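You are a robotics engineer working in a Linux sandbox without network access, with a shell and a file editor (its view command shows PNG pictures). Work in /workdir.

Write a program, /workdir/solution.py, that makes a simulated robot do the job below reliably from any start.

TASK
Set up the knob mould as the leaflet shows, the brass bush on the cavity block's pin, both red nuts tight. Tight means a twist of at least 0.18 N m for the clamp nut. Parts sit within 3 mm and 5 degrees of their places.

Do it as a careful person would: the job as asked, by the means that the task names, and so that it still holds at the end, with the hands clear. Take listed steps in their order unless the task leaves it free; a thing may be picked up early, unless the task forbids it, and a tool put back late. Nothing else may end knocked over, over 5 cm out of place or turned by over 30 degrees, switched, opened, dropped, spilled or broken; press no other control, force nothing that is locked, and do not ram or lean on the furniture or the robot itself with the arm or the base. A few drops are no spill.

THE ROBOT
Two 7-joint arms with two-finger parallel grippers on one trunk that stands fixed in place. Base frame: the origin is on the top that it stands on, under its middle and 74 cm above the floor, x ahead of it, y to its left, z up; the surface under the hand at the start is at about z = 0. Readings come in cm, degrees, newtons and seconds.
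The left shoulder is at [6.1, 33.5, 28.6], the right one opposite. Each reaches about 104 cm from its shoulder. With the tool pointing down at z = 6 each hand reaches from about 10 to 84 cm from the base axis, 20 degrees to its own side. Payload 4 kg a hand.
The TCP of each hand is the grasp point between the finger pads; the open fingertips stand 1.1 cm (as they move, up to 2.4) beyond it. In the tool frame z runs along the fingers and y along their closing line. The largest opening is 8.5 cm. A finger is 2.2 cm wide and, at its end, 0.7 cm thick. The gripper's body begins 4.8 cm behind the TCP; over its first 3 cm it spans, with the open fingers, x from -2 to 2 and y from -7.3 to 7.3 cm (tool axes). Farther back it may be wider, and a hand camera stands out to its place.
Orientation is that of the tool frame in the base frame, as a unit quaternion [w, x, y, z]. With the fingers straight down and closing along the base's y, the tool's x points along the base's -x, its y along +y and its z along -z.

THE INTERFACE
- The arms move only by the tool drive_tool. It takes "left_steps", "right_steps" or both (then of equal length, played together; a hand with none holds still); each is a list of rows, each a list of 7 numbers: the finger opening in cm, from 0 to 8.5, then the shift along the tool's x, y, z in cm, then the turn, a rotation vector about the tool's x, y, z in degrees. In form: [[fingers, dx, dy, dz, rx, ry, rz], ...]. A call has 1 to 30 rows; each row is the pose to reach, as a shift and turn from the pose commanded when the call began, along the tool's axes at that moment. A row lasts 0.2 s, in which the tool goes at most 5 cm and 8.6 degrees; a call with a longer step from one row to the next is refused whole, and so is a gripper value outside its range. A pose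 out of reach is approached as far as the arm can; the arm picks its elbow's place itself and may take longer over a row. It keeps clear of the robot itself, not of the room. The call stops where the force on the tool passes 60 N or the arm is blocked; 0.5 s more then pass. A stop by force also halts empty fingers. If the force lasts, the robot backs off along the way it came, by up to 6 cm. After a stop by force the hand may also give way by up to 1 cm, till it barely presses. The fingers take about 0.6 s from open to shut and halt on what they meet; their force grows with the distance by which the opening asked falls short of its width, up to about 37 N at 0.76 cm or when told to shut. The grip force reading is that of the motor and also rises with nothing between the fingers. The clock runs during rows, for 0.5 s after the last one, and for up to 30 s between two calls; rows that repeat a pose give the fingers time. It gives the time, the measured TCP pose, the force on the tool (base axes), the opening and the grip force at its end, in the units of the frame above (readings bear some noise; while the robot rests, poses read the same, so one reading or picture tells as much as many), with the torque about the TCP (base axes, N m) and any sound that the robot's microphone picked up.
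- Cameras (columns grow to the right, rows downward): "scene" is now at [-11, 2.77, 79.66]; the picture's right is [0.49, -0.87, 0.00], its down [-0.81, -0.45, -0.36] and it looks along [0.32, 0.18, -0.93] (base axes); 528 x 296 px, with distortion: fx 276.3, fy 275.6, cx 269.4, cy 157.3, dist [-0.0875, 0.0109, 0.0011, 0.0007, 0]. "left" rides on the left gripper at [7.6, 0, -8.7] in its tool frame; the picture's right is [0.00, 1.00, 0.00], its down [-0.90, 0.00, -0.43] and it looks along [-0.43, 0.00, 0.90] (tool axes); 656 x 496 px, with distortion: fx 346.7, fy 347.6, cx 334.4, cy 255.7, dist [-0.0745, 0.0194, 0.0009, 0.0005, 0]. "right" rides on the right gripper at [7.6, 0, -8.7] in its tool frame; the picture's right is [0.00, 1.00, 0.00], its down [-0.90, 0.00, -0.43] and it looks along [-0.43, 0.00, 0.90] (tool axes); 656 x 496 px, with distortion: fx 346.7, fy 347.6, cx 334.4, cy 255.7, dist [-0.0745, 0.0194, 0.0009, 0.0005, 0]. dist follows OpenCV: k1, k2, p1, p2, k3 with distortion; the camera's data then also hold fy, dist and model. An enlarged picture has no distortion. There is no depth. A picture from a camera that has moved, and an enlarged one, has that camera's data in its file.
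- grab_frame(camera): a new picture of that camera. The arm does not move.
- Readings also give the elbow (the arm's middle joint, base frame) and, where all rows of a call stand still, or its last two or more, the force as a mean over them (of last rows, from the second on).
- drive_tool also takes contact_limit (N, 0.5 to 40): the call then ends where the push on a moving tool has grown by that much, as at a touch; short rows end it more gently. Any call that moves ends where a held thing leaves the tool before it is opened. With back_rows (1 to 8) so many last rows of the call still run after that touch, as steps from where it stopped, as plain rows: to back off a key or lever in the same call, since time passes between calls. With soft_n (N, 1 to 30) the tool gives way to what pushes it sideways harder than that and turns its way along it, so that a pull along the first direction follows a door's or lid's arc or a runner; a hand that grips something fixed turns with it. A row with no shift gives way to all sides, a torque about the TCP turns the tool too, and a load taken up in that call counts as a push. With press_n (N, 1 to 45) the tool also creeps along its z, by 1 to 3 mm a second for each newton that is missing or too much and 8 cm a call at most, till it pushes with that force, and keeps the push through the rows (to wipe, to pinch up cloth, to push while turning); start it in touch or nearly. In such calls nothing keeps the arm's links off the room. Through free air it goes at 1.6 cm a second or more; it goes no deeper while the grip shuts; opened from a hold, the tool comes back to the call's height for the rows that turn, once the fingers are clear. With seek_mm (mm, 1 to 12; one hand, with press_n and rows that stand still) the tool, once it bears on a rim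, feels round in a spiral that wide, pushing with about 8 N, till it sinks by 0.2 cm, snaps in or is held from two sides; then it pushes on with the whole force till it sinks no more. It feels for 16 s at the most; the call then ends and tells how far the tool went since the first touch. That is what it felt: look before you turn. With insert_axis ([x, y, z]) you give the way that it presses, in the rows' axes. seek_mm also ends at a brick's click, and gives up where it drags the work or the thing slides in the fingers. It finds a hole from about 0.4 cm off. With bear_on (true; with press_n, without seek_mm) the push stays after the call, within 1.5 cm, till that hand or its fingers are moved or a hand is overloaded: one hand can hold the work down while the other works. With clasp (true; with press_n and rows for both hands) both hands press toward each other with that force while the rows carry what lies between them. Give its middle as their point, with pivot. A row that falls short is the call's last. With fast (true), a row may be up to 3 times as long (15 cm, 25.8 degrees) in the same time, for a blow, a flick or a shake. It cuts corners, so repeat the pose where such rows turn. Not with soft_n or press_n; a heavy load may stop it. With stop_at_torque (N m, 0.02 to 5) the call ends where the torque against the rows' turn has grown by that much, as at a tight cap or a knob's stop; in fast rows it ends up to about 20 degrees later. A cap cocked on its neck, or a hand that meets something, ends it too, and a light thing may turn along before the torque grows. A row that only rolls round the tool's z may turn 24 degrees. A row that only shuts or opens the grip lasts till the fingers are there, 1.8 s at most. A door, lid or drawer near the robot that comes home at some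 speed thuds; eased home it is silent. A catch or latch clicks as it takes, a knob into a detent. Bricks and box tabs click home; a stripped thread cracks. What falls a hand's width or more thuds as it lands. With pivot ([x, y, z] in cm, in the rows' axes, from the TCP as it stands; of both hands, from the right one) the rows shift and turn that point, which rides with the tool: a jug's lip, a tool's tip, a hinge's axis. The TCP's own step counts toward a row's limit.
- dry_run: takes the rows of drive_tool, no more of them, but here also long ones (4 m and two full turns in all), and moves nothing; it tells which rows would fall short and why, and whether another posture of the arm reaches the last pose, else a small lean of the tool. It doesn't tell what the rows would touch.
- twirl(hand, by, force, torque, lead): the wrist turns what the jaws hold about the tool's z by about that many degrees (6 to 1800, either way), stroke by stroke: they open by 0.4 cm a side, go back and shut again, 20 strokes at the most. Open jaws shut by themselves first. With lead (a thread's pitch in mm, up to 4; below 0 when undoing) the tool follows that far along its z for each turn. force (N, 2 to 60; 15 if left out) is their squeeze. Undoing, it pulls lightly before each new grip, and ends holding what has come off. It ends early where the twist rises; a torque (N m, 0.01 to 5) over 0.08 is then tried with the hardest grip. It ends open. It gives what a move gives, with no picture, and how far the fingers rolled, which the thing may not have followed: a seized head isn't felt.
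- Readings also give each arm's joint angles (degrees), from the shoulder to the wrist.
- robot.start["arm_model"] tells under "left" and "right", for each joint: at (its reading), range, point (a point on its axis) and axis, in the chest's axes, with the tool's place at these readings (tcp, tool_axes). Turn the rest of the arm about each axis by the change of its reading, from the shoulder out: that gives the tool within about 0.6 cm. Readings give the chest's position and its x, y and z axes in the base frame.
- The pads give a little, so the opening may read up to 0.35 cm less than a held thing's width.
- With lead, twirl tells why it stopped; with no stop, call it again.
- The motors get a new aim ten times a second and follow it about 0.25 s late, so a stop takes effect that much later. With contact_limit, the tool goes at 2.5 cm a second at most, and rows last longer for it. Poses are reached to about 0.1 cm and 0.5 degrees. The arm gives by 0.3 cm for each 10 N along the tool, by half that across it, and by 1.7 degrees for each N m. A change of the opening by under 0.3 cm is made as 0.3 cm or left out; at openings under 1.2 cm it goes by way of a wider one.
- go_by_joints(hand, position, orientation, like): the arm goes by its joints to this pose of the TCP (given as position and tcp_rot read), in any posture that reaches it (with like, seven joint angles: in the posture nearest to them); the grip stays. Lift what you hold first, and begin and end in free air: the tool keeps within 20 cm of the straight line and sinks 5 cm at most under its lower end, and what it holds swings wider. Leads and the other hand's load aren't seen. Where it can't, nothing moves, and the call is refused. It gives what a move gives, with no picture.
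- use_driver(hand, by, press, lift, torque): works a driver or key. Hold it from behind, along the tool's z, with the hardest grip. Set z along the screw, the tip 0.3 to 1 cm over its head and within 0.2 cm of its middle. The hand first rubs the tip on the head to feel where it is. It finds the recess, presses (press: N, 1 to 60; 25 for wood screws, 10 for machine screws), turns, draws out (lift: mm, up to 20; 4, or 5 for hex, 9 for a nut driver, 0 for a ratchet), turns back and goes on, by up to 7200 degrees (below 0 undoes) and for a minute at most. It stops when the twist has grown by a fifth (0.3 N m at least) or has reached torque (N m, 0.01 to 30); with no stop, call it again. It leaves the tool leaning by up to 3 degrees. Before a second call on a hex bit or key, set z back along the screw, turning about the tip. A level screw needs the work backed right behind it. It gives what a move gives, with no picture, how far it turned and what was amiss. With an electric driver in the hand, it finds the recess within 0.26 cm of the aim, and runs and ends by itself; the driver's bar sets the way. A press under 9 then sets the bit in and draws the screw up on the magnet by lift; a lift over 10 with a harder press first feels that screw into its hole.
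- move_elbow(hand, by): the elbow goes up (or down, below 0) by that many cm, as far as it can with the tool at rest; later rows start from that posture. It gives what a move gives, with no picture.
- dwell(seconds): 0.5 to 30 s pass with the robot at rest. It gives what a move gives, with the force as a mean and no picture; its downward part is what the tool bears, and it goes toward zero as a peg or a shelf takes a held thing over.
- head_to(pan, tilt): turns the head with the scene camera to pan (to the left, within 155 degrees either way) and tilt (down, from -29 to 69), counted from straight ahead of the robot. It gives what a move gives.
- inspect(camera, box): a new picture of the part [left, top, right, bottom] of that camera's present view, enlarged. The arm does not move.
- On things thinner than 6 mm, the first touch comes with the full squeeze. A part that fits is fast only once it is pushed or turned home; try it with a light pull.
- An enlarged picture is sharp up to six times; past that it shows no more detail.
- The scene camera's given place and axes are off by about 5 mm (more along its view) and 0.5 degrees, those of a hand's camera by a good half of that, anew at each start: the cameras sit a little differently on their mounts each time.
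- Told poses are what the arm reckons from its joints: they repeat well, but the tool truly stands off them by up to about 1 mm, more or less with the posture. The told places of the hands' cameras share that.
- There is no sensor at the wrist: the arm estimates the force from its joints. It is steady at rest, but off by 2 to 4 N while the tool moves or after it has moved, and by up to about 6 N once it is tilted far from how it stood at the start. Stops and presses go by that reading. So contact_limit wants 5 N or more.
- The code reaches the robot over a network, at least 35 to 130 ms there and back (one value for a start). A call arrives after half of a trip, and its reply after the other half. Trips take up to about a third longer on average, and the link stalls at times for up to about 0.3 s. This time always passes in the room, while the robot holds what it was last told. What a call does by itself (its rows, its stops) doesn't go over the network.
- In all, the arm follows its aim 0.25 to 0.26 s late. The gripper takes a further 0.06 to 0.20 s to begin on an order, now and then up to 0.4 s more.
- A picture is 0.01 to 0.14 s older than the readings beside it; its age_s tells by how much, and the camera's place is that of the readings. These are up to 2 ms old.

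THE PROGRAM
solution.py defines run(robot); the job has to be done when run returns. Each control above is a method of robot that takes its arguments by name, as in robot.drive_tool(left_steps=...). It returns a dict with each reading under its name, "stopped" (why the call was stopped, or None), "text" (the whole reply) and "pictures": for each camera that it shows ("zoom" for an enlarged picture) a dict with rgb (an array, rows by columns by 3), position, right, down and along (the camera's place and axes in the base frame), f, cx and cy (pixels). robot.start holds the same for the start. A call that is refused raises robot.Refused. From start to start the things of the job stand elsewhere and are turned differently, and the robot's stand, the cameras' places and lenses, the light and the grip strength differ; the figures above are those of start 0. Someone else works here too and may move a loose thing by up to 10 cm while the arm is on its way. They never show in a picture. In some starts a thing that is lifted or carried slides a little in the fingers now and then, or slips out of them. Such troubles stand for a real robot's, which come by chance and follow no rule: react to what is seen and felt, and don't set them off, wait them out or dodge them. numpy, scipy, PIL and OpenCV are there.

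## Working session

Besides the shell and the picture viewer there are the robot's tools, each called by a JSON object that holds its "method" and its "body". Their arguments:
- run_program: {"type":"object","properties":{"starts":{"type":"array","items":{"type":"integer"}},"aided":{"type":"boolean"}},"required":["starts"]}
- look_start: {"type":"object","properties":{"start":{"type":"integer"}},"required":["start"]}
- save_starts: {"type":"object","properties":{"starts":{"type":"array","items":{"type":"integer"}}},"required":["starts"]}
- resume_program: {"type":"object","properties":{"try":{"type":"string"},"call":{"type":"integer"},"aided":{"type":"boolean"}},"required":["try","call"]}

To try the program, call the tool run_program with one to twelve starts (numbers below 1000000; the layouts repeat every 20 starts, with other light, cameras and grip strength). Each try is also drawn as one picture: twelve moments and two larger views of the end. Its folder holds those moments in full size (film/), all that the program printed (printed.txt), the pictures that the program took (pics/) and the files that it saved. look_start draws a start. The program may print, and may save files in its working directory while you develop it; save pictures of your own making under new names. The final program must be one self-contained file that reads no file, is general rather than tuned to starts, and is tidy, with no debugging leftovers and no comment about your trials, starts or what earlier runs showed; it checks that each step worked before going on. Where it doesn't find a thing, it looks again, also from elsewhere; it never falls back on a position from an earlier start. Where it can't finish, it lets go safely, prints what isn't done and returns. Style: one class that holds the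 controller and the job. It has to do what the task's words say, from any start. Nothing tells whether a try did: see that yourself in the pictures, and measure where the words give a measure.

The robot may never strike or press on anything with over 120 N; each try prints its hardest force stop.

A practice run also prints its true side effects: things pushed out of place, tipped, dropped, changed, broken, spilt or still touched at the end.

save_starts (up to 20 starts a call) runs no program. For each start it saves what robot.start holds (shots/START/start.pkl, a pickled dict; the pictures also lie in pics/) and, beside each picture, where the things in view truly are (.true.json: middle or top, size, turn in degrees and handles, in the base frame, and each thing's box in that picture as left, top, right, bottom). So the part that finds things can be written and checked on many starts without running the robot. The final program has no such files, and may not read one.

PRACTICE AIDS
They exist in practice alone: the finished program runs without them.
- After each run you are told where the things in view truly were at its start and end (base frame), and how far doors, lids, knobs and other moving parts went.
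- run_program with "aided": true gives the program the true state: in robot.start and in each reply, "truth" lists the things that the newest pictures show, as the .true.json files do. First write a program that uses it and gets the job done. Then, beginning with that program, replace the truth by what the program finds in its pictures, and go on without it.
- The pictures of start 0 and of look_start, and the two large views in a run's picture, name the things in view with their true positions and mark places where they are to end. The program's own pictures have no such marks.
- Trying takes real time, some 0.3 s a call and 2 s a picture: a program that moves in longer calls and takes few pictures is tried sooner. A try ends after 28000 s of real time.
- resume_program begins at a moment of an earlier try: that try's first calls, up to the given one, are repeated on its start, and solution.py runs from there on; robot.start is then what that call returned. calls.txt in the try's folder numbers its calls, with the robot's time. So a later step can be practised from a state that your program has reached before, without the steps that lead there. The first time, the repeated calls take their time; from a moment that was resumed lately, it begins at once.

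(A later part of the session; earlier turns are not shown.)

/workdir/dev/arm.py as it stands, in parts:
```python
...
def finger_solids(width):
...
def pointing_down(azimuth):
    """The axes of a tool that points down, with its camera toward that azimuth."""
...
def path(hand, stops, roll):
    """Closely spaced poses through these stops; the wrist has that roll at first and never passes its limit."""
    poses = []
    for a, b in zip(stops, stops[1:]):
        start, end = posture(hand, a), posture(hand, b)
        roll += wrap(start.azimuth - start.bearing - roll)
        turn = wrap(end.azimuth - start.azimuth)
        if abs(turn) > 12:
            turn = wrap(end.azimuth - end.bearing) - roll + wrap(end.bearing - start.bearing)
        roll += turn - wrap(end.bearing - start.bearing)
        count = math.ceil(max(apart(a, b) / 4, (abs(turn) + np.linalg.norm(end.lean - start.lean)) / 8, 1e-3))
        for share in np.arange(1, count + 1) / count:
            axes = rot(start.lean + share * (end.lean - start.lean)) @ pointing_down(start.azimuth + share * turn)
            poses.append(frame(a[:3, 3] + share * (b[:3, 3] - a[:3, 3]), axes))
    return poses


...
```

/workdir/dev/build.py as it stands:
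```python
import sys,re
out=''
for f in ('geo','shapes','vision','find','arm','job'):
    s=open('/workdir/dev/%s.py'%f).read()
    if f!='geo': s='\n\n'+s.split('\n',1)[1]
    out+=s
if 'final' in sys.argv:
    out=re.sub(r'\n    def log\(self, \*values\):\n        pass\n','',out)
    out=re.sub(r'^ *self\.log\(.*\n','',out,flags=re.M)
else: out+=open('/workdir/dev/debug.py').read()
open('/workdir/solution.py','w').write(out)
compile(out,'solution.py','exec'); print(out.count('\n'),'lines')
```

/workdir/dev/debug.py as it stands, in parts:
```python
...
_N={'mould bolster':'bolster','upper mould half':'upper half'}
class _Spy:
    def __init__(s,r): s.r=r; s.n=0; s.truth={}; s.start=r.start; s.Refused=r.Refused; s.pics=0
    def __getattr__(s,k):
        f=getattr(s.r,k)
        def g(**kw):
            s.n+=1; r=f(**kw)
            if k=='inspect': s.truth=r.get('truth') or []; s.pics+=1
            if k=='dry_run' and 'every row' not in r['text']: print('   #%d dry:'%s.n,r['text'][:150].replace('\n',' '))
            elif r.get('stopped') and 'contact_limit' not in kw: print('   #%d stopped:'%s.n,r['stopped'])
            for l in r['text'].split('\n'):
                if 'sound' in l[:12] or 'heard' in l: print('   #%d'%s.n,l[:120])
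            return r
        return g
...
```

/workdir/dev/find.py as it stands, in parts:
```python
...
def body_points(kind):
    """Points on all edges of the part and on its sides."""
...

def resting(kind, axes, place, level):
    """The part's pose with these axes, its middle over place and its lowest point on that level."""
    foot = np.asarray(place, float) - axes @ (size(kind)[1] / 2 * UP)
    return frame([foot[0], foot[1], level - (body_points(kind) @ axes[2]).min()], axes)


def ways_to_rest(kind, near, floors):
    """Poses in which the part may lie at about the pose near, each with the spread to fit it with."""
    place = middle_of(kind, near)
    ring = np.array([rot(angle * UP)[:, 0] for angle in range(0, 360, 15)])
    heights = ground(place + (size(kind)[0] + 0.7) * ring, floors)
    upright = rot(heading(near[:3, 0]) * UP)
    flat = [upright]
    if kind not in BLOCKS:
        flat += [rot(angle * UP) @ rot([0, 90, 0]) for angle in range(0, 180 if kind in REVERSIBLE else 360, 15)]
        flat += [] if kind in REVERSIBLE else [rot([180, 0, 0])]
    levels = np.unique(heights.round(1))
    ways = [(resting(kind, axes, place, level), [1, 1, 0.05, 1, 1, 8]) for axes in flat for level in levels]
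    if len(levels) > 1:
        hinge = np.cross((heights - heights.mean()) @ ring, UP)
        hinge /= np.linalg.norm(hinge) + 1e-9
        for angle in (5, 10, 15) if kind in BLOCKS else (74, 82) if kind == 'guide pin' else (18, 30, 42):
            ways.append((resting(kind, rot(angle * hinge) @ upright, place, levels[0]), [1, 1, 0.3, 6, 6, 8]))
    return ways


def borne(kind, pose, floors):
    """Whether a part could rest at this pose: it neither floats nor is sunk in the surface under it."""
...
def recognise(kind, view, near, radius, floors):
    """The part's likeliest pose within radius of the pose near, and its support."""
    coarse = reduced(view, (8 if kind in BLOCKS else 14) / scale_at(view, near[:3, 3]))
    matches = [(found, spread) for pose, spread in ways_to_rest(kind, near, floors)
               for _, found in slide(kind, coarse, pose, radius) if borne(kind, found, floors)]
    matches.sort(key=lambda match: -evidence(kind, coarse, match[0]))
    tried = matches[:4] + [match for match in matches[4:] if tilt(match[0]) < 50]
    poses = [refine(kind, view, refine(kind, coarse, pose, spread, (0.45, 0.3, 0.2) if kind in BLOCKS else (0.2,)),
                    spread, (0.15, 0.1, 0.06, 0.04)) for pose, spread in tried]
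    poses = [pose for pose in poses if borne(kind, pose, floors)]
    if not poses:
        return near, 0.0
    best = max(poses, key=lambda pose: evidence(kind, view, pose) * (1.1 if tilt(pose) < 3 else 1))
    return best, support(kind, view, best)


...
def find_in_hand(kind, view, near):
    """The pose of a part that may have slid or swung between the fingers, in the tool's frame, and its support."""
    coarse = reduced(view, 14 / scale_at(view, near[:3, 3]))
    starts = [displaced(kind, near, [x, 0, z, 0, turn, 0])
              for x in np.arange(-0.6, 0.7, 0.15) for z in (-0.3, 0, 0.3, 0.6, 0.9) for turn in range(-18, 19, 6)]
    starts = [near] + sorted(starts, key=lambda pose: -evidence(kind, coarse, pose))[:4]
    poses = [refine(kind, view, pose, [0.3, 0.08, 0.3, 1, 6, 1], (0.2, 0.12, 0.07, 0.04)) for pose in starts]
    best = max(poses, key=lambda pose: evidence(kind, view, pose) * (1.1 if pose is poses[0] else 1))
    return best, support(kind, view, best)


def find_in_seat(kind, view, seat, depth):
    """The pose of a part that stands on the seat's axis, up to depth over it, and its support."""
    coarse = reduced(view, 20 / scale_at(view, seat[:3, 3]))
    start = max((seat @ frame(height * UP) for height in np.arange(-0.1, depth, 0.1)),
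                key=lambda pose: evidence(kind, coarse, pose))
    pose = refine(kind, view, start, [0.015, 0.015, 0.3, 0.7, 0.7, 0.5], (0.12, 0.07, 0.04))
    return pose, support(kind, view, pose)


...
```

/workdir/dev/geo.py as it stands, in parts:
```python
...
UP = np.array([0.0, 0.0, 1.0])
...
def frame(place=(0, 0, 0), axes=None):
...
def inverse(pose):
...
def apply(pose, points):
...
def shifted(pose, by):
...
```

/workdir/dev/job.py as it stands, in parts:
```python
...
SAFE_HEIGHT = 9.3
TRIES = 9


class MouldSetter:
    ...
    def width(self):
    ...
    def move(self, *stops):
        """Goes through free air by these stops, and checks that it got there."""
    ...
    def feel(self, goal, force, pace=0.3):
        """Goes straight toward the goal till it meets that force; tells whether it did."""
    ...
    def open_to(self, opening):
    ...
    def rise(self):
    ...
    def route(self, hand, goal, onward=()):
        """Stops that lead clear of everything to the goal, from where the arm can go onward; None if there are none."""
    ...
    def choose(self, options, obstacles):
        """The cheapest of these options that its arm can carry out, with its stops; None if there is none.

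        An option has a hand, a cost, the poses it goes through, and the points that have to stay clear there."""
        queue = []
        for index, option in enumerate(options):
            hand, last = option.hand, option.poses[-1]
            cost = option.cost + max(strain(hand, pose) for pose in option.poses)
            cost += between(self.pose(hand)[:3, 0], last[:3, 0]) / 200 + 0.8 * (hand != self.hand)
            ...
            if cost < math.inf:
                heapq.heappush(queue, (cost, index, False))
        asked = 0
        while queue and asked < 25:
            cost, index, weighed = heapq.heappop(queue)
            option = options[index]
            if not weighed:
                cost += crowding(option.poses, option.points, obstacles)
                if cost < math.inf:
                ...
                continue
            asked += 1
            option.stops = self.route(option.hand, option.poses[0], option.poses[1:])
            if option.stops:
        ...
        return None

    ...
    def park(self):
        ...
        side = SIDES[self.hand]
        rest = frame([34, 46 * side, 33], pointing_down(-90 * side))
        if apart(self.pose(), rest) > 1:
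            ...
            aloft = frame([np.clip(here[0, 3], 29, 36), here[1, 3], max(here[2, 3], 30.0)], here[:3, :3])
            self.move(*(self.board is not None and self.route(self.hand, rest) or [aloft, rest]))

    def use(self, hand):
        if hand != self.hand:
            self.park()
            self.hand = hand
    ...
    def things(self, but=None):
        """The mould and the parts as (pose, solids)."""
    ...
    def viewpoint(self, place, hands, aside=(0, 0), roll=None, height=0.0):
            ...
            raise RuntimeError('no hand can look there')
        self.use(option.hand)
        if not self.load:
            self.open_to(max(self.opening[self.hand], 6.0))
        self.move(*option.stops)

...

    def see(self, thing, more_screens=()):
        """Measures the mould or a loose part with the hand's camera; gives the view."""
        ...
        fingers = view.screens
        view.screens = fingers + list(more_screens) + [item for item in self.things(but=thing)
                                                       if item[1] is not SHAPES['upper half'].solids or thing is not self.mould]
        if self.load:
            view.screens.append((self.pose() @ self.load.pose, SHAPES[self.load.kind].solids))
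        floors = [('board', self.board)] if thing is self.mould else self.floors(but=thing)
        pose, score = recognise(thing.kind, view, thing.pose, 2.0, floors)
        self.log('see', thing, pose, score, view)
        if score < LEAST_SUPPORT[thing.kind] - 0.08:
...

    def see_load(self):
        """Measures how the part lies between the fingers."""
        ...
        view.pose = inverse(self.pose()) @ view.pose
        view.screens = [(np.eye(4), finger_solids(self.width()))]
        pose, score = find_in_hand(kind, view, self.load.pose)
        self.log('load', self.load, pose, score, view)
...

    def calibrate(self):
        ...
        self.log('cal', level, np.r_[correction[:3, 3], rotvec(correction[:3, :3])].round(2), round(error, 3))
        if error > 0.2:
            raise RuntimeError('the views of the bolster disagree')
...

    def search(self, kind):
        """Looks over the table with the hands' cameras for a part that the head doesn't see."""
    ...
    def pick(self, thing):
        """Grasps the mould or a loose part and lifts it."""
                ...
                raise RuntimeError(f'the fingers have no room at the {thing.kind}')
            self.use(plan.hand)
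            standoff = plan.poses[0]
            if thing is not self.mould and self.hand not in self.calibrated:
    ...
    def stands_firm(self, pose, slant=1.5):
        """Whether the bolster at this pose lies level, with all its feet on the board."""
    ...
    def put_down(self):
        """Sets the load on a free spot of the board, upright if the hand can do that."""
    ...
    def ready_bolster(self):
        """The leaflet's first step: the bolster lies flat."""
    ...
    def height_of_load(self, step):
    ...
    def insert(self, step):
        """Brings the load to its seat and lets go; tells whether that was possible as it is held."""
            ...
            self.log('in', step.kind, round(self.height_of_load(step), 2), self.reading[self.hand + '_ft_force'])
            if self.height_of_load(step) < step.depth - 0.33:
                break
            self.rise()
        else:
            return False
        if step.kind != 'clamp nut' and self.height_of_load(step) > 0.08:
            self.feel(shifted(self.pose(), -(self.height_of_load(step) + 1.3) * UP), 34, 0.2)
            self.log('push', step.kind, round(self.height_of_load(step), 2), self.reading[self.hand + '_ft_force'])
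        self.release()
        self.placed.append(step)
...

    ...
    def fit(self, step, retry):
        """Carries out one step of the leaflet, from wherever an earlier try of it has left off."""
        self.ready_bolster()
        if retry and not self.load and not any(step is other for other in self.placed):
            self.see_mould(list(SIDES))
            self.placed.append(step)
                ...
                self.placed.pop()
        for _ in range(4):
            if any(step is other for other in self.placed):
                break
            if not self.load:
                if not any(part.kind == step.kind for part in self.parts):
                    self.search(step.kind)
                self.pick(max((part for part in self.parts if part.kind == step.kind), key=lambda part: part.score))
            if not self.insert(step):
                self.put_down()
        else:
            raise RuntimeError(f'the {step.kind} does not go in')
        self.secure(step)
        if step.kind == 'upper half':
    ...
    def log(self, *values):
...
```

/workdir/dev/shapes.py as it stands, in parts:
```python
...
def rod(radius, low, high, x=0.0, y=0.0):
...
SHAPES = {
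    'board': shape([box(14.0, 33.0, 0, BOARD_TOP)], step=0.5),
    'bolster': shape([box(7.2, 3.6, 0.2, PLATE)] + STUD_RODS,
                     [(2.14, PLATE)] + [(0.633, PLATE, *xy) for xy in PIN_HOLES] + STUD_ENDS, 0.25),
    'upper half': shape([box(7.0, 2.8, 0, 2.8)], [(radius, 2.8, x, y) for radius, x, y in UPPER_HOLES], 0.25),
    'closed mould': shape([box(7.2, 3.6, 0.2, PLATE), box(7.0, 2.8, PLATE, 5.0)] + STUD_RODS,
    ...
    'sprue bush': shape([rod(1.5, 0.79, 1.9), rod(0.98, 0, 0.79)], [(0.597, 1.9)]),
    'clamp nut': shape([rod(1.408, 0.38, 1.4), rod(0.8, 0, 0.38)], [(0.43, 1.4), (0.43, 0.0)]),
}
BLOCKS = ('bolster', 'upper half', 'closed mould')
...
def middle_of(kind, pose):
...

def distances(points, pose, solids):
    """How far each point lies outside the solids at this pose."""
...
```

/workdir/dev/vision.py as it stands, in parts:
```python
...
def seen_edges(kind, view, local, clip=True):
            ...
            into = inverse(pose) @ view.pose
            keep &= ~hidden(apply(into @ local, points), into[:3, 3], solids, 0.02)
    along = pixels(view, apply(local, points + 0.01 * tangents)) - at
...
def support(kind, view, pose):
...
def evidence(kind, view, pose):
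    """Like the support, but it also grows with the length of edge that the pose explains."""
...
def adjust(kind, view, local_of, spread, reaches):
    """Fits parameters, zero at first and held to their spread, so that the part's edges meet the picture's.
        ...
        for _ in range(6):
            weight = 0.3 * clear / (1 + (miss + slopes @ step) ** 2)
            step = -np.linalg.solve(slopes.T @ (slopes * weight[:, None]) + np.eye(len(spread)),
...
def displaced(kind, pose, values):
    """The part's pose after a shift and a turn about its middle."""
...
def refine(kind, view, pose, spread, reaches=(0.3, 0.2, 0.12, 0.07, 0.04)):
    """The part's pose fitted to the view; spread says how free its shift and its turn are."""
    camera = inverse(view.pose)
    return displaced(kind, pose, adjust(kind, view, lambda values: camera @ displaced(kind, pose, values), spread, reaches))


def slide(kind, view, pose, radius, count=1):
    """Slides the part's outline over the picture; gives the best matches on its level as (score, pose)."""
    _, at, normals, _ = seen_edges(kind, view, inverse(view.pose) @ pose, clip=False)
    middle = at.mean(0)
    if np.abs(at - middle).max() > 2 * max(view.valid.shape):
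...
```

```bash
cd /workdir; cp -r dev dev_v1; python3 - <<'EOF'
import re
def sub(f,a,b,n=1):
    s=open('dev/'+f).read(); assert s.count(a)>=1,(f,a); assert n==0 or s.count(a)==n,(f,a,s.count(a)); open('dev/'+f,'w').write(s.replace(a,b))
sub('vision.py',"weight = 0.3 * clear / (1 + (miss + slopes @ step) ** 2)","weight = 16 / len(points) * clear / (1 + (miss + slopes @ step) ** 2)")
sub('vision.py','''    """The part's pose fitted to the view; spread says how free its shift and its turn are."""
    camera = inverse(view.pose)
    return displaced(kind, pose, adjust(kind, view, lambda values: camera @ displaced(kind, pose, values), spread, reaches))
''','''    """The part's pose fitted to the view; spread says how free its shift and its turn are.

    The apparent size of a small part tells little of its distance, so it is fitted as well."""
    camera = inverse(view.pose)
    ray = apply(camera, middle_of(kind, pose))
    values = adjust(kind, view, lambda v: shifted(camera @ displaced(kind, pose, v), v[6] * ray),
                    [*spread, 1e-4 if kind in BLOCKS else 0.01], reaches)
    return displaced(kind, pose, values)
''')
sub('vision.py',"into[:3, 3], solids, 0.02)","into[:3, 3], solids, 0.08)")
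sub('shapes.py',"rod(1.408, 0.38, 1.4)","rod(1.39, 0.38, 1.4)")
sub('shapes.py','''def distances(''','''def distances(''')
sub('find.py',"ways = [(resting(kind, axes, place, level), [1, 1, 0.05, 1, 1, 8]) for axes in flat for level in levels]",
 "sink = 0.3 if kind in BLOCKS else 0.002\n    ways = [(resting(kind, axes, place, level), [1, 1, sink, 1, 1, 8]) for axes in flat for level in levels]")
sub('find.py',"[1, 1, 0.3, 6, 6, 8]))","[1, 1, sink, 6, 6, 8]))")
sub('find.py','''def resting(kind''','''def lowest(kind, pose):
    return apply(pose, body_points(kind))[:, 2].min()


def resting(kind''')
sub('find.py','''    poses = [refine(kind, view, refine(kind, coarse, pose, spread, (0.45, 0.3, 0.2) if kind in BLOCKS else (0.2,)),
                    spread, (0.15, 0.1, 0.06, 0.04)) for pose, spread in tried]
    poses = [pose for pose in poses if borne(kind, pose, floors)]
''','''    poses = []
    for start, spread in tried:
        pose = refine(kind, coarse, start, spread, (0.45, 0.3, 0.2) if kind in BLOCKS else (0.2,))
        pose = refine(kind, view, pose, spread, (0.15, 0.1, 0.06, 0.04))
        if kind not in BLOCKS:
            ray = middle_of(kind, pose) - view.pose[:3, 3]
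            pose = shifted(pose, ray * (lowest(kind, start) - lowest(kind, pose)) / ray[2])
        if borne(kind, pose, floors):
            poses.append(pose)
''')
sub('find.py','''    starts = [displaced(kind, near, [x, 0, z, 0, turn, 0])
              for x in np.arange(-0.6, 0.7, 0.15) for z in (-0.3, 0, 0.3, 0.6, 0.9) for turn in range(-18, 19, 6)]
    starts = [near] + sorted(starts, key=lambda pose: -evidence(kind, coarse, pose))[:4]
    poses = [refine(kind, view, pose, [0.3, 0.08, 0.3, 1, 6, 1], (0.2, 0.12, 0.07, 0.04)) for pose in starts]
    best = max(poses, key=lambda pose: evidence(kind, view, pose) * (1.1 if pose is poses[0] else 1))
''','''    starts = [displaced(kind, near, [0, 0, z, 0, turn, 0]) for z in np.arange(-1.0, 1.5, 0.2) for turn in range(-18, 19, 6)]
    starts = [near] + sorted(starts, key=lambda pose: -evidence(kind, coarse, pose))[:3]
    spread = [0.2, 0.05, 0.2, 0.5, 3, 0.5] if kind in BLOCKS else [0.002, 0.03, 0.2, 0.1, 1.5, 0.1]
    poses = [refine(kind, view, pose, spread, (0.2, 0.12, 0.07, 0.04)) for pose in starts]
    best = max(poses, key=lambda pose: evidence(kind, view, pose) * (1.15 if pose is poses[0] else 1))
''')
sub('find.py',"[0.015, 0.015, 0.3, 0.7, 0.7, 0.5]","[0.002, 0.002, 0.3, 0.7, 0.7, 0.5]")
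# job
sub('job.py','''        asked = 0
        while queue and asked < 25:
            cost, index, weighed = heapq.heappop(queue)
            option = options[index]
            if not weighed:''','''        asked = collections.Counter()
        while queue:
            cost, index, weighed = heapq.heappop(queue)
            option = options[index]
            if asked[option.hand] >= 20:
                continue
            if not weighed:''')
sub('job.py','''            asked += 1
''','''            asked[option.hand] += 1
            self.use(option.hand)
''')
sub('job.py','''        rest = frame([34, 46 * side, 33], pointing_down(-90 * side))''','''        rest = frame([43, 49 * side, 34], pointing_down(-90 * side))''')
sub('job.py','''            self.move(*(self.board is not None and self.route(self.hand, rest) or [aloft, rest]))
''','''            self.move(*(self.board is not None and self.route(self.hand, rest) or [aloft, rest]))
        if np.abs(np.subtract(self.reading[self.hand + '_joint angles'], REST_JOINTS)).max() > 50:
            self.reading.update(self.robot.go_by_joints(hand=self.hand, position=self.reading[self.hand + '_position'],
                                                        orientation=self.reading[self.hand + '_tcp_rot'], like=REST_JOINTS))
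''')
sub('job.py',"TRIES = 9\n","REST_JOINTS = [-23, 18, 0, 88, 0, 75, 113]\nTRIES = 9\n")
sub('job.py','''        self.use(option.hand)
        if not self.load:
            self.open_to(max(''','''        if not self.load:
            self.open_to(max(''')
sub('job.py','''            self.use(plan.hand)
''','')
sub('job.py','''        view.screens = fingers + list(more_screens) + [item for item in self.things(but=thing)
                                                       if item[1] is not SHAPES['upper half'].solids or thing is not self.mould]
''','''        view.screens = fingers + [item for item in self.things(but=thing)
                                  if item[1] is not SHAPES['upper half'].solids or thing.kind != 'closed mould']
''')
sub('job.py',"def see(self, thing, more_screens=()):","def see(self, thing):")
sub('job.py','''        pose, score = recognise(thing.kind, view, thing.pose, 2.0, floors)
''','''        score = 0.0
        if thing is self.mould and self.hand in self.calibrated and self.stands_firm(thing.pose):
            pose = refine(thing.kind, view, thing.pose, [0.3, 0.3, 0.01, 0.03, 0.03, 2])
            score = support(thing.kind, view, pose)
        if score < 0.65:
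            pose, score = recognise(thing.kind, view, thing.pose, 2.0, floors)
''')
sub('job.py',"if error > 0.2:","if error > 0.06:")
sub('job.py','''            if self.height_of_load(step) < step.depth - 0.33:
                break
            self.rise()
        else:
            return False
        if step.kind != 'clamp nut' and self.height_of_load(step) > 0.08:
            self.feel(shifted(self.pose(), -(self.height_of_load(step) + 1.3) * UP), 34, 0.2)
            self.log('push', step.kind, round(self.height_of_load(step), 2), self.reading[self.hand + '_ft_force'])
''','''            height = self.height_of_load(step)
            if step.kind != 'clamp nut' and 0.08 < height < step.depth - 0.1:
                self.feel(shifted(self.pose(), -(height + 1.3) * UP), 30, 0.2)
                self.log('push', step.kind, round(self.height_of_load(step), 2), self.reading[self.hand + '_ft_force'])
                if height > 0.55 * step.depth:
                    self.see_load()
            if self.height_of_load(step) < 0.55 * step.depth:
                break
            self.rise()
        else:
            return False
''')
sub('job.py','''        for _ in range(4):
            if any(step is other for other in self.placed):
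                break
            if not self.load:
                if not any(part.kind == step.kind for part in self.parts):
                    self.search(step.kind)
                self.pick(max((part for part in self.parts if part.kind == step.kind), key=lambda part: part.score))
            if not self.insert(step):
                self.put_down()
        else:
            raise RuntimeError(f'the {step.kind} does not go in')
''','''        while not any(step is other for other in self.placed):
            if not self.load:
                if not any(part.kind == step.kind for part in self.parts):
                    self.search(step.kind)
                self.pick(max((part for part in self.parts if part.kind == step.kind), key=lambda part: part.score))
            if not self.insert(step):
                self.put_down()
                if next(regrasps) > 2:
                    raise RuntimeError(f'the {step.kind} does not go in')
''')
sub('job.py','''        self.ready_bolster()
        if retry''','''        self.ready_bolster()
        regrasps = itertools.count()
        if retry''')
sub('job.py','''        view.screens = [(np.eye(4), finger_solids(self.width()))]
        pose, score = find_in_hand''','''        view.screens = [(inverse(self.pose()) @ pose, solids) for pose, solids in view.screens + self.things()]
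        pose, score = find_in_hand''')
EOF
cat dev/t3.py; python3 dev/build.py; (cd dev; timeout 500 python3 t3.py 2>&1 | cut -c1-230)
```

```text
from dbg import *; from data import *; from find import *
import time,sys
AREA=(0,56,-52,52)
C=pickle.load(open('cal0.pkl','rb'))
KIT={'bolster':1,'upper half':1,'cavity block':1,'sprue bush':1,'clamp nut':2,'brass bush':1,'guide pin':3}
for i,d in enumerate(DIRS):
    if len(sys.argv)>1 and str(i) not in sys.argv[1:]: continue
    I=load(d); t0=time.time()
    v=plan_view([e['pic'] for e in I['log'] if e['tag']=='tile'],AREA,14)
    B=find_board(v,AREA)
    floors=[('board',B)]; covers=[(B,FIXTURES+[LABEL]),(np.eye(4),TRUNK),(B,[box(20,60,0,.1,36.5)])]
    v.screens=[(np.eye(4),TRUNK)]
    F=find_parts(v,AREA,KIT,floors,covers,lambda k,p:apply(inverse(B),p[:3,3])[0]<16.5)
    sh=(middle_of('bolster',C[i,'left'][1])-middle_of('bolster',F[0].pose))*[1,1,0]
    t=[t for t in I['truth'] if 'board' in t['name']][0]
    o='%s B%s '%(sh[:2].round(1),(B[:2,3]+sh[:2]-t['centre'][:2]).round(1))
    for f in F:
        k,P=f.kind,f.pose
        tr=[t for t in I['truth'] if NAME.get(t['name'],t['name'])==k]
        m=middle_of(k,P)+sh; t=min(tr,key=lambda t:np.linalg.norm(t['centre']-m)); e=np.linalg.norm((t['centre']-m)[:2])
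        o+=' %s %.2f/%.1f'%(k[:2],f.score,e)+('' if abs(tilt(P)-t['tilt'])<4 else '!t%d/%d'%(tilt(P),t['tilt']))
    print(i,o,'%.0fs'%(time.time()-t0))
1479 lines
0 [0.1 0.4] B[-0.  -0.1]  bo 0.87/0.0 up 0.92/0.1 ca 0.81/0.1!t25/21 sp 0.93/0.2 cl 0.95/0.1 cl 0.93/0.1 br 0.75/0.0 gu 0.80/0.1 gu 0.76/0.1 8s
1 [0.4 0.5] B[ 0.1 -0.1]  bo 0.80/0.1 up 0.83/0.3 ca 0.82/0.2 sp 0.93/0.1 cl 0.94/0.3 cl 0.94/0.3 br 0.94/0.1 gu 0.85/0.3 gu 0.81/0.1 7s
2 [-0.1  0.5] B[-0.  -0.1]  bo 0.88/0.0 up 0.84/0.1 ca 0.85/0.1 sp 0.92/0.2 cl 0.95/0.1 cl 0.95/0.1 br 0.87/0.1 gu 0.83/0.1 gu 0.73/0.1 gu 0.43/33.0!t90/0 7s
3 [ 0.4 -0.3] B[ 0.1 -0.1]  bo 0.84/0.1 up 0.87/0.1 ca 0.83/0.3 sp 0.93/0.4 cl 0.95/0.2 cl 0.95/0.0 br 0.95/0.3 gu 0.70/0.2 gu 0.66/0.2 8s
4 [-0.5  0.1] B[-0.   0.1]  bo 0.88/0.1 up 0.92/0.2 ca 0.83/0.1 sp 0.92/0.2 cl 0.96/0.1 cl 0.95/0.2 br 0.89/0.1 gu 0.82/0.1 gu 0.63/0.0 gu 0.43/14.5 8s
5 [-0.3  0. ] B[0. 0.]  bo 0.86/0.0 up 0.84/0.2 ca 0.84/0.1 sp 0.89/0.2 cl 0.95/0.1 cl 0.84/0.1 br 0.94/0.1 gu 0.75/0.0 gu 0.56/0.0 gu 0.44/28.5 8s
6 [-0.2 -0.3] B[ 0.  -0.2]  bo 0.86/0.1 up 0.90/0.1 ca 0.86/0.1 sp 0.89/0.2 cl 0.95/0.1 cl 0.93/0.1 br 0.92/0.2 gu 0.73/0.2 gu 0.73/0.2 8s
7 [-0.2 -0.3] B[-0.1 -0. ]  bo 0.82/0.0 up 0.89/0.0 ca 0.82/0.0 sp 0.91/0.1 cl 0.94/0.0 cl 0.94/0.0 br 0.94/0.0 gu 0.72/0.1 gu 0.62/0.1 9s
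8 [0.2 0.2] B[ 0.  -0.1]  bo 0.81/0.1 up 0.76/0.3 ca 0.81/0.1 sp 0.95/0.1 cl 0.93/0.1 cl 0.91/0.1 br 0.85/0.1 gu 0.81/0.1 gu 0.78/0.1 9s
9 [-0.  -0.3] B[ 0. -0.]  bo 0.82/0.1 up 0.92/0.1 ca 0.85/0.1 sp 0.91/0.1 cl 0.96/0.1 cl 0.95/0.1 br 0.87/0.1 gu 0.84/0.1 gu 0.76/0.1 9s
10 [-0.1 -0.6] B[-0.1  0.1]  bo 0.73/0.1 up 0.87/0.1 ca 0.76/0.1 sp 0.91/0.1 cl 0.95/0.1 cl 0.94/0.0 br 0.89/0.1 gu 0.70/0.2 gu 0.69/0.2 9s
11 [0.2 0. ] B[-0.1  0.1]  bo 0.81/0.0 up 0.91/0.3 ca 0.82/0.1 sp 0.89/0.2 cl 0.96/0.1 cl 0.95/0.2 br 0.96/0.1 gu 0.82/0.2 gu 0.66/0.0 8s
12 [ 0.4 -0. ] B[ 0.1 -0. ]  bo 0.77/0.1 up 0.92/0.2 ca 0.85/0.2 sp 0.89/0.2 cl 0.95/0.2 cl 0.95/0.2 br 0.95/0.1 gu 0.75/0.1 gu 0.67/0.1 9s
13 [0.2 0.1] B[-0. -0.]  bo 0.83/0.1 up 0.87/0.7 ca 0.86/0.1 sp 0.90/0.2 cl 0.95/0.1 cl 0.94/0.0 br 0.89/0.0 gu 0.87/0.2 gu 0.83/0.0 gu 0.42/7.2!t90/0 9s
14 [0.  0.3] B[ 0.  -0.2]  bo 0.74/0.0 up 0.85/0.2 ca 0.77/0.2 sp 0.90/0.3 cl 0.95/0.3 cl 0.94/0.3 br 0.95/0.2 gu 0.79/0.1 gu 0.74/0.1 9s
15 [0.  0.1] B[ 0. -0.]  bo 0.85/0.0 up 0.92/0.1 ca 0.84/0.1 sp 0.90/0.1 cl 0.96/0.1 cl 0.96/0.1 br 0.95/0.1 gu 0.81/0.0 gu 0.65/0.0 8s
16 [ 0.2 -0.2] B[0.1 0.1]  bo 0.78/0.0 up 0.91/0.1 ca 0.85/0.2 sp 0.92/0.2 cl 0.96/0.2 cl 0.95/0.2 br 0.96/0.2 gu 0.84/0.1 gu 0.65/0.0 gu 0.50/52.1!t89/0 8s
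17 [ 0.5 -0.2] B[-0.   0.1]  bo 0.83/0.0 up 0.91/0.4 ca 0.81/0.1 sp 0.94/0.0 cl 0.95/0.1 cl 0.95/0.1 br 0.89/0.1 gu 0.84/0.1 gu 0.71/0.1 9s
18 [-1.1  0.6] B[-0.3 -0.2]  bo 0.72/0.1 up 0.89/0.2 ca 0.83/0.2 sp 0.93/0.3 cl 0.95/0.3 cl 0.94/0.3 br 0.90/0.3 gu 0.86/0.3 gu 0.84/0.3 8s
19 [-0.2 -0.3] B[0.  0.1]  bo 0.87/0.0 up 0.93/0.1 ca 0.84/0.1 sp 0.93/0.0 cl 0.96/0.0 cl 0.96/0.1 br 0.96/0.0 gu 0.79/0.0 gu 0.61/0.0 gu 0.45/7.3!t90/0 8s
```

```bash
cd /workdir; python3 - <<'EOF'
s=open('dev/debug.py').read()
s=s.replace("class _Spy:","""_print=print
_F=[]
def print(*a):
    if not _F: _F.append(open('log.txt','w'))
    _print(*a,file=_F[0],flush=True)
    if str(a[0]).startswith(('Setback','Not done','The mould is','While','calls')): _print(*[str(x)[:110] for x in a])
class _Spy:""",1)
open('dev/debug.py','w').write(s)
EOF
python3 dev/build.py
```

```text
1485 lines
```

{"method": "run_program", "body": {"starts": [6,3,5,8], "aided": true}}

```text
start 6: the program ran to its end; ended at 674 s after 327 calls; force stops 0; side effects: none; picture: runs/016_start6/film.png
truly, at the start (base frame, cm): mould bolster middle [29.4, 11.0, 4.6], turned -90.0 degrees; guide pin middle [19.0, -4.5, 2.0], turned 24.0 degrees; guide pin middle [22.7, 7.5, 3.2], turned -48.0 degrees; cavity block middle [17.2, 20.1, 1.5], turned 49.0 degrees; brass bush middle [23.3, -7.0, 2.0], turned -142.0 degrees; upper mould half middle [37.4, 38.1, 2.6], turned 180.0 degrees; sprue bush middle [35.2, -10.5, 2.2], turned 135.0 degrees; clamp nut middle [38.8, 24.3, 1.9], turned -156.0 degrees; clamp nut middle [39.4, 13.7, 1.9], turned 98.0 degrees; mould kit board middle [35.9, 11.0, 1.2], turned -90.0 degrees; leaflet middle [63.3, 9.4, 13.3], turned -91.0 degrees; microfibre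 cloth middle [35.8, -36.3, 2.0], its own corners [[34.7, -34.8, 0.1], [30.3, -43.2, 0.1], [43.0, -37.7, 0.1], [42.3, -26.0, 0.1]], 22% lying open
truly, at the end (base frame, cm): mould bolster middle [29.4, 11.0, 4.6], turned -90.0 degrees; guide pin middle [27.7, 14.4, 4.2], turned 130.0 degrees; guide pin middle [31.1, 7.6, 4.2], turned -19.0 degrees; cavity block middle [29.4, 11.0, 3.7], turned 95.0 degrees; brass bush middle [29.4, 11.0, 4.2], turned -143.0 degrees; upper mould half middle [29.4, 11.0, 4.8], turned 90.0 degrees; sprue bush middle [29.4, 11.0, 6.4], turned 176.0 degrees; clamp nut middle [29.4, 5.4, 6.9], turned -162.0 degrees; clamp nut middle [29.4, 16.6, 6.9], turned 90.0 degrees; microfibre cloth middle [35.8, -36.3, 2.0], its own corners [[34.7, -34.8, 0.1], [30.3, -43.2, 0.1], [43.0, -37.7, 0.1], [42.3, -26.0, 0.1]], 22% lying open
Setback: the sprue bush is not where it was seen.
The mould is set up.
calls 327 pics 90 cpu 32

start 3: the program ran to its end; ended at 674 s after 302 calls; force stops 1, the hardest at 60 N; side effects: none; picture: runs/016_start3/film.png
truly, at the start (base frame, cm): mould bolster middle [20.2, 8.2, 4.6], turned 81.0 degrees; cavity block middle [14.3, -15.0, 2.7], turned 8.0 degrees; brass bush middle [9.9, -13.8, 0.8], turned 2.0 degrees; upper mould half middle [30.1, 26.2, 2.6], turned -121.0 degrees; sprue bush middle [23.0, -28.1, 2.2], turned -8.0 degrees; clamp nut middle [28.8, -11.0, 1.9], turned 54.0 degrees; clamp nut middle [34.5, 10.5, 1.9], turned 91.0 degrees; leaflet middle [53.3, -1.0, 13.3], turned -91.0 degrees; mould kit board middle [25.9, 1.0, 1.2], turned -90.0 degrees; microfibre cloth middle [25.8, -46.3, 2.0], its own corners [[24.7, -44.8, 0.1], [20.3, -53.2,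 0.1], [33.1, -47.6, 0.1], [32.3, -35.9, 0.1]], 22% lying open
truly, at the end (base frame, cm): mould bolster middle [20.2, 8.2, 4.6], turned 80.0 degrees; guide pin middle [19.1, 11.8, 4.2], turned -160.0 degrees; guide pin middle [21.2, 4.6, 4.2], turned -24.0 degrees; upper mould half middle [20.1, 8.2, 4.8], turned -100.0 degrees; sprue bush middle [20.1, 8.2, 6.5], turned -5.0 degrees; clamp nut middle [21.1, 13.7, 6.9], turned -11.0 degrees; clamp nut middle [19.2, 2.7, 6.9], turned 86.0 degrees; microfibre cloth middle [25.8, -46.3, 2.0], its own corners [[24.7, -44.8, 0.1], [20.3, -53.2, 0.1], [33.1, -47.6, 0.1], [32.3, -35.9, 0.1]], 22% lying open
The mould is set up.
calls 302 pics 77 cpu 28

start 5: the program ran to its end; ended at 670 s after 292 calls; force stops 0; side effects: none; picture: runs/016_start5/film.png
truly, at the start (base frame, cm): mould bolster middle [29.4, 11.0, 4.6], turned -90.0 degrees; cavity block middle [16.3, 6.5, 1.5], turned 83.0 degrees; upper mould half middle [43.6, 26.8, 2.6], turned -51.0 degrees; sprue bush middle [35.0, -13.4, 2.2], turned 68.0 degrees; clamp nut middle [32.5, -0.8, 1.9], turned -133.0 degrees; clamp nut middle [48.9, 11.4, 1.9], turned -88.0 degrees; leaflet middle [62.7, 12.8, 13.3], turned -92.0 degrees; microfibre cloth middle [35.8, -36.3, 2.0], its own corners [[34.7, -34.8, 0.1], [30.3, -43.2, 0.1], [43.1, -37.6, 0.1], [42.3, -25.9, 0.1]], 22% lying open; mould kit board middle [35.9, 11.0, 1.2], turned -90.0 degrees
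truly, at the end (base frame, cm): mould bolster middle [29.4, 11.0, 4.6], turned -90.0 degrees; guide pin middle [31.1, 7.6, 4.2], turned 72.0 degrees; guide pin middle [27.7, 14.4, 4.2], turned 126.0 degrees; upper mould half middle [29.4, 10.9, 4.8], turned -90.0 degrees; sprue bush middle [29.4, 10.9, 6.4], turned 68.0 degrees; clamp nut middle [29.3, 16.6, 6.9], turned -141.0 degrees; clamp nut middle [29.4, 5.4, 6.9], turned -104.0 degrees; microfibre cloth middle [35.8, -36.3, 2.0], its own corners [[34.7, -34.8, 0.1], [30.3, -43.2, 0.1], [43.1, -37.6, 0.1], [42.3, -25.9, 0.1]], 22% lying open
The mould is set up.
calls 292 pics 75 cpu 28

start 8: the program ran to its end; ended at 1226 s after 1014 calls; force stops 1, the hardest at 60 N; side effects: none; picture: runs/016_start8/film.png
truly, at the start (base frame, cm): mould bolster middle [28.7, -0.3, 4.6], turned -91.0 degrees; cavity block middle [22.9, -11.9, 2.7], turned -96.0 degrees; upper mould half middle [42.8, 13.9, 2.6], turned 12.0 degrees; sprue bush middle [24.1, -30.2, 2.2], turned 9.0 degrees; clamp nut middle [38.5, 25.9, 1.9], turned -46.0 degrees; clamp nut middle [32.2, 13.5, 1.9], turned -8.0 degrees; leaflet middle [62.3, -2.2, 13.3], turned -91.0 degrees; mould kit board middle [35.2, -0.4, 1.2], turned -91.0 degrees; microfibre cloth middle [35.8, -46.3, 2.0], its own corners [[34.6, -44.8, 0.1], [30.3, -53.2, 0.1], [43.0, -47.7, 0.1], [42.3, -36.0, 0.1]], 22% lying open
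truly, at the end (base frame, cm): mould bolster middle [28.7, -0.4, 4.6], turned -91.0 degrees; cavity block middle [28.7, -0.4, 3.7], turned -98.0 degrees; upper mould half middle [28.7, -0.4, 4.8], turned -91.0 degrees; sprue bush middle [28.7, -0.4, 6.4], turned -6.0 degrees; clamp nut middle [30.0, -4.4, 6.9], turned -113.0 degrees; clamp nut middle [28.7, 5.2, 6.9], turned -46.0 degrees; microfibre cloth middle [35.8, -46.3, 2.0], its own corners [[34.6, -44.8, 0.1], [30.3, -53.2, 0.1], [43.0, -47.7, 0.1], [42.3, -36.0, 0.1]], 22% lying open
Setback: the left arm was stopped: stopped in row 12 (left hand): the held thing left the tool; the commanded 
Setback: the clamp nut is nowhere to be seen.
Setback: the clamp nut is nowhere to be seen.
Setback: the clamp nut is nowhere to be seen.
Setback: the clamp nut is nowhere to be seen.
Setback: the clamp nut is nowhere to be seen.
Setback: the clamp nut is nowhere to be seen.
Setback: the clamp nut is nowhere to be seen.
Setback: the clamp nut is nowhere to be seen.
Not done: clamp nut.
calls 1014 pics 303 cpu 60
```

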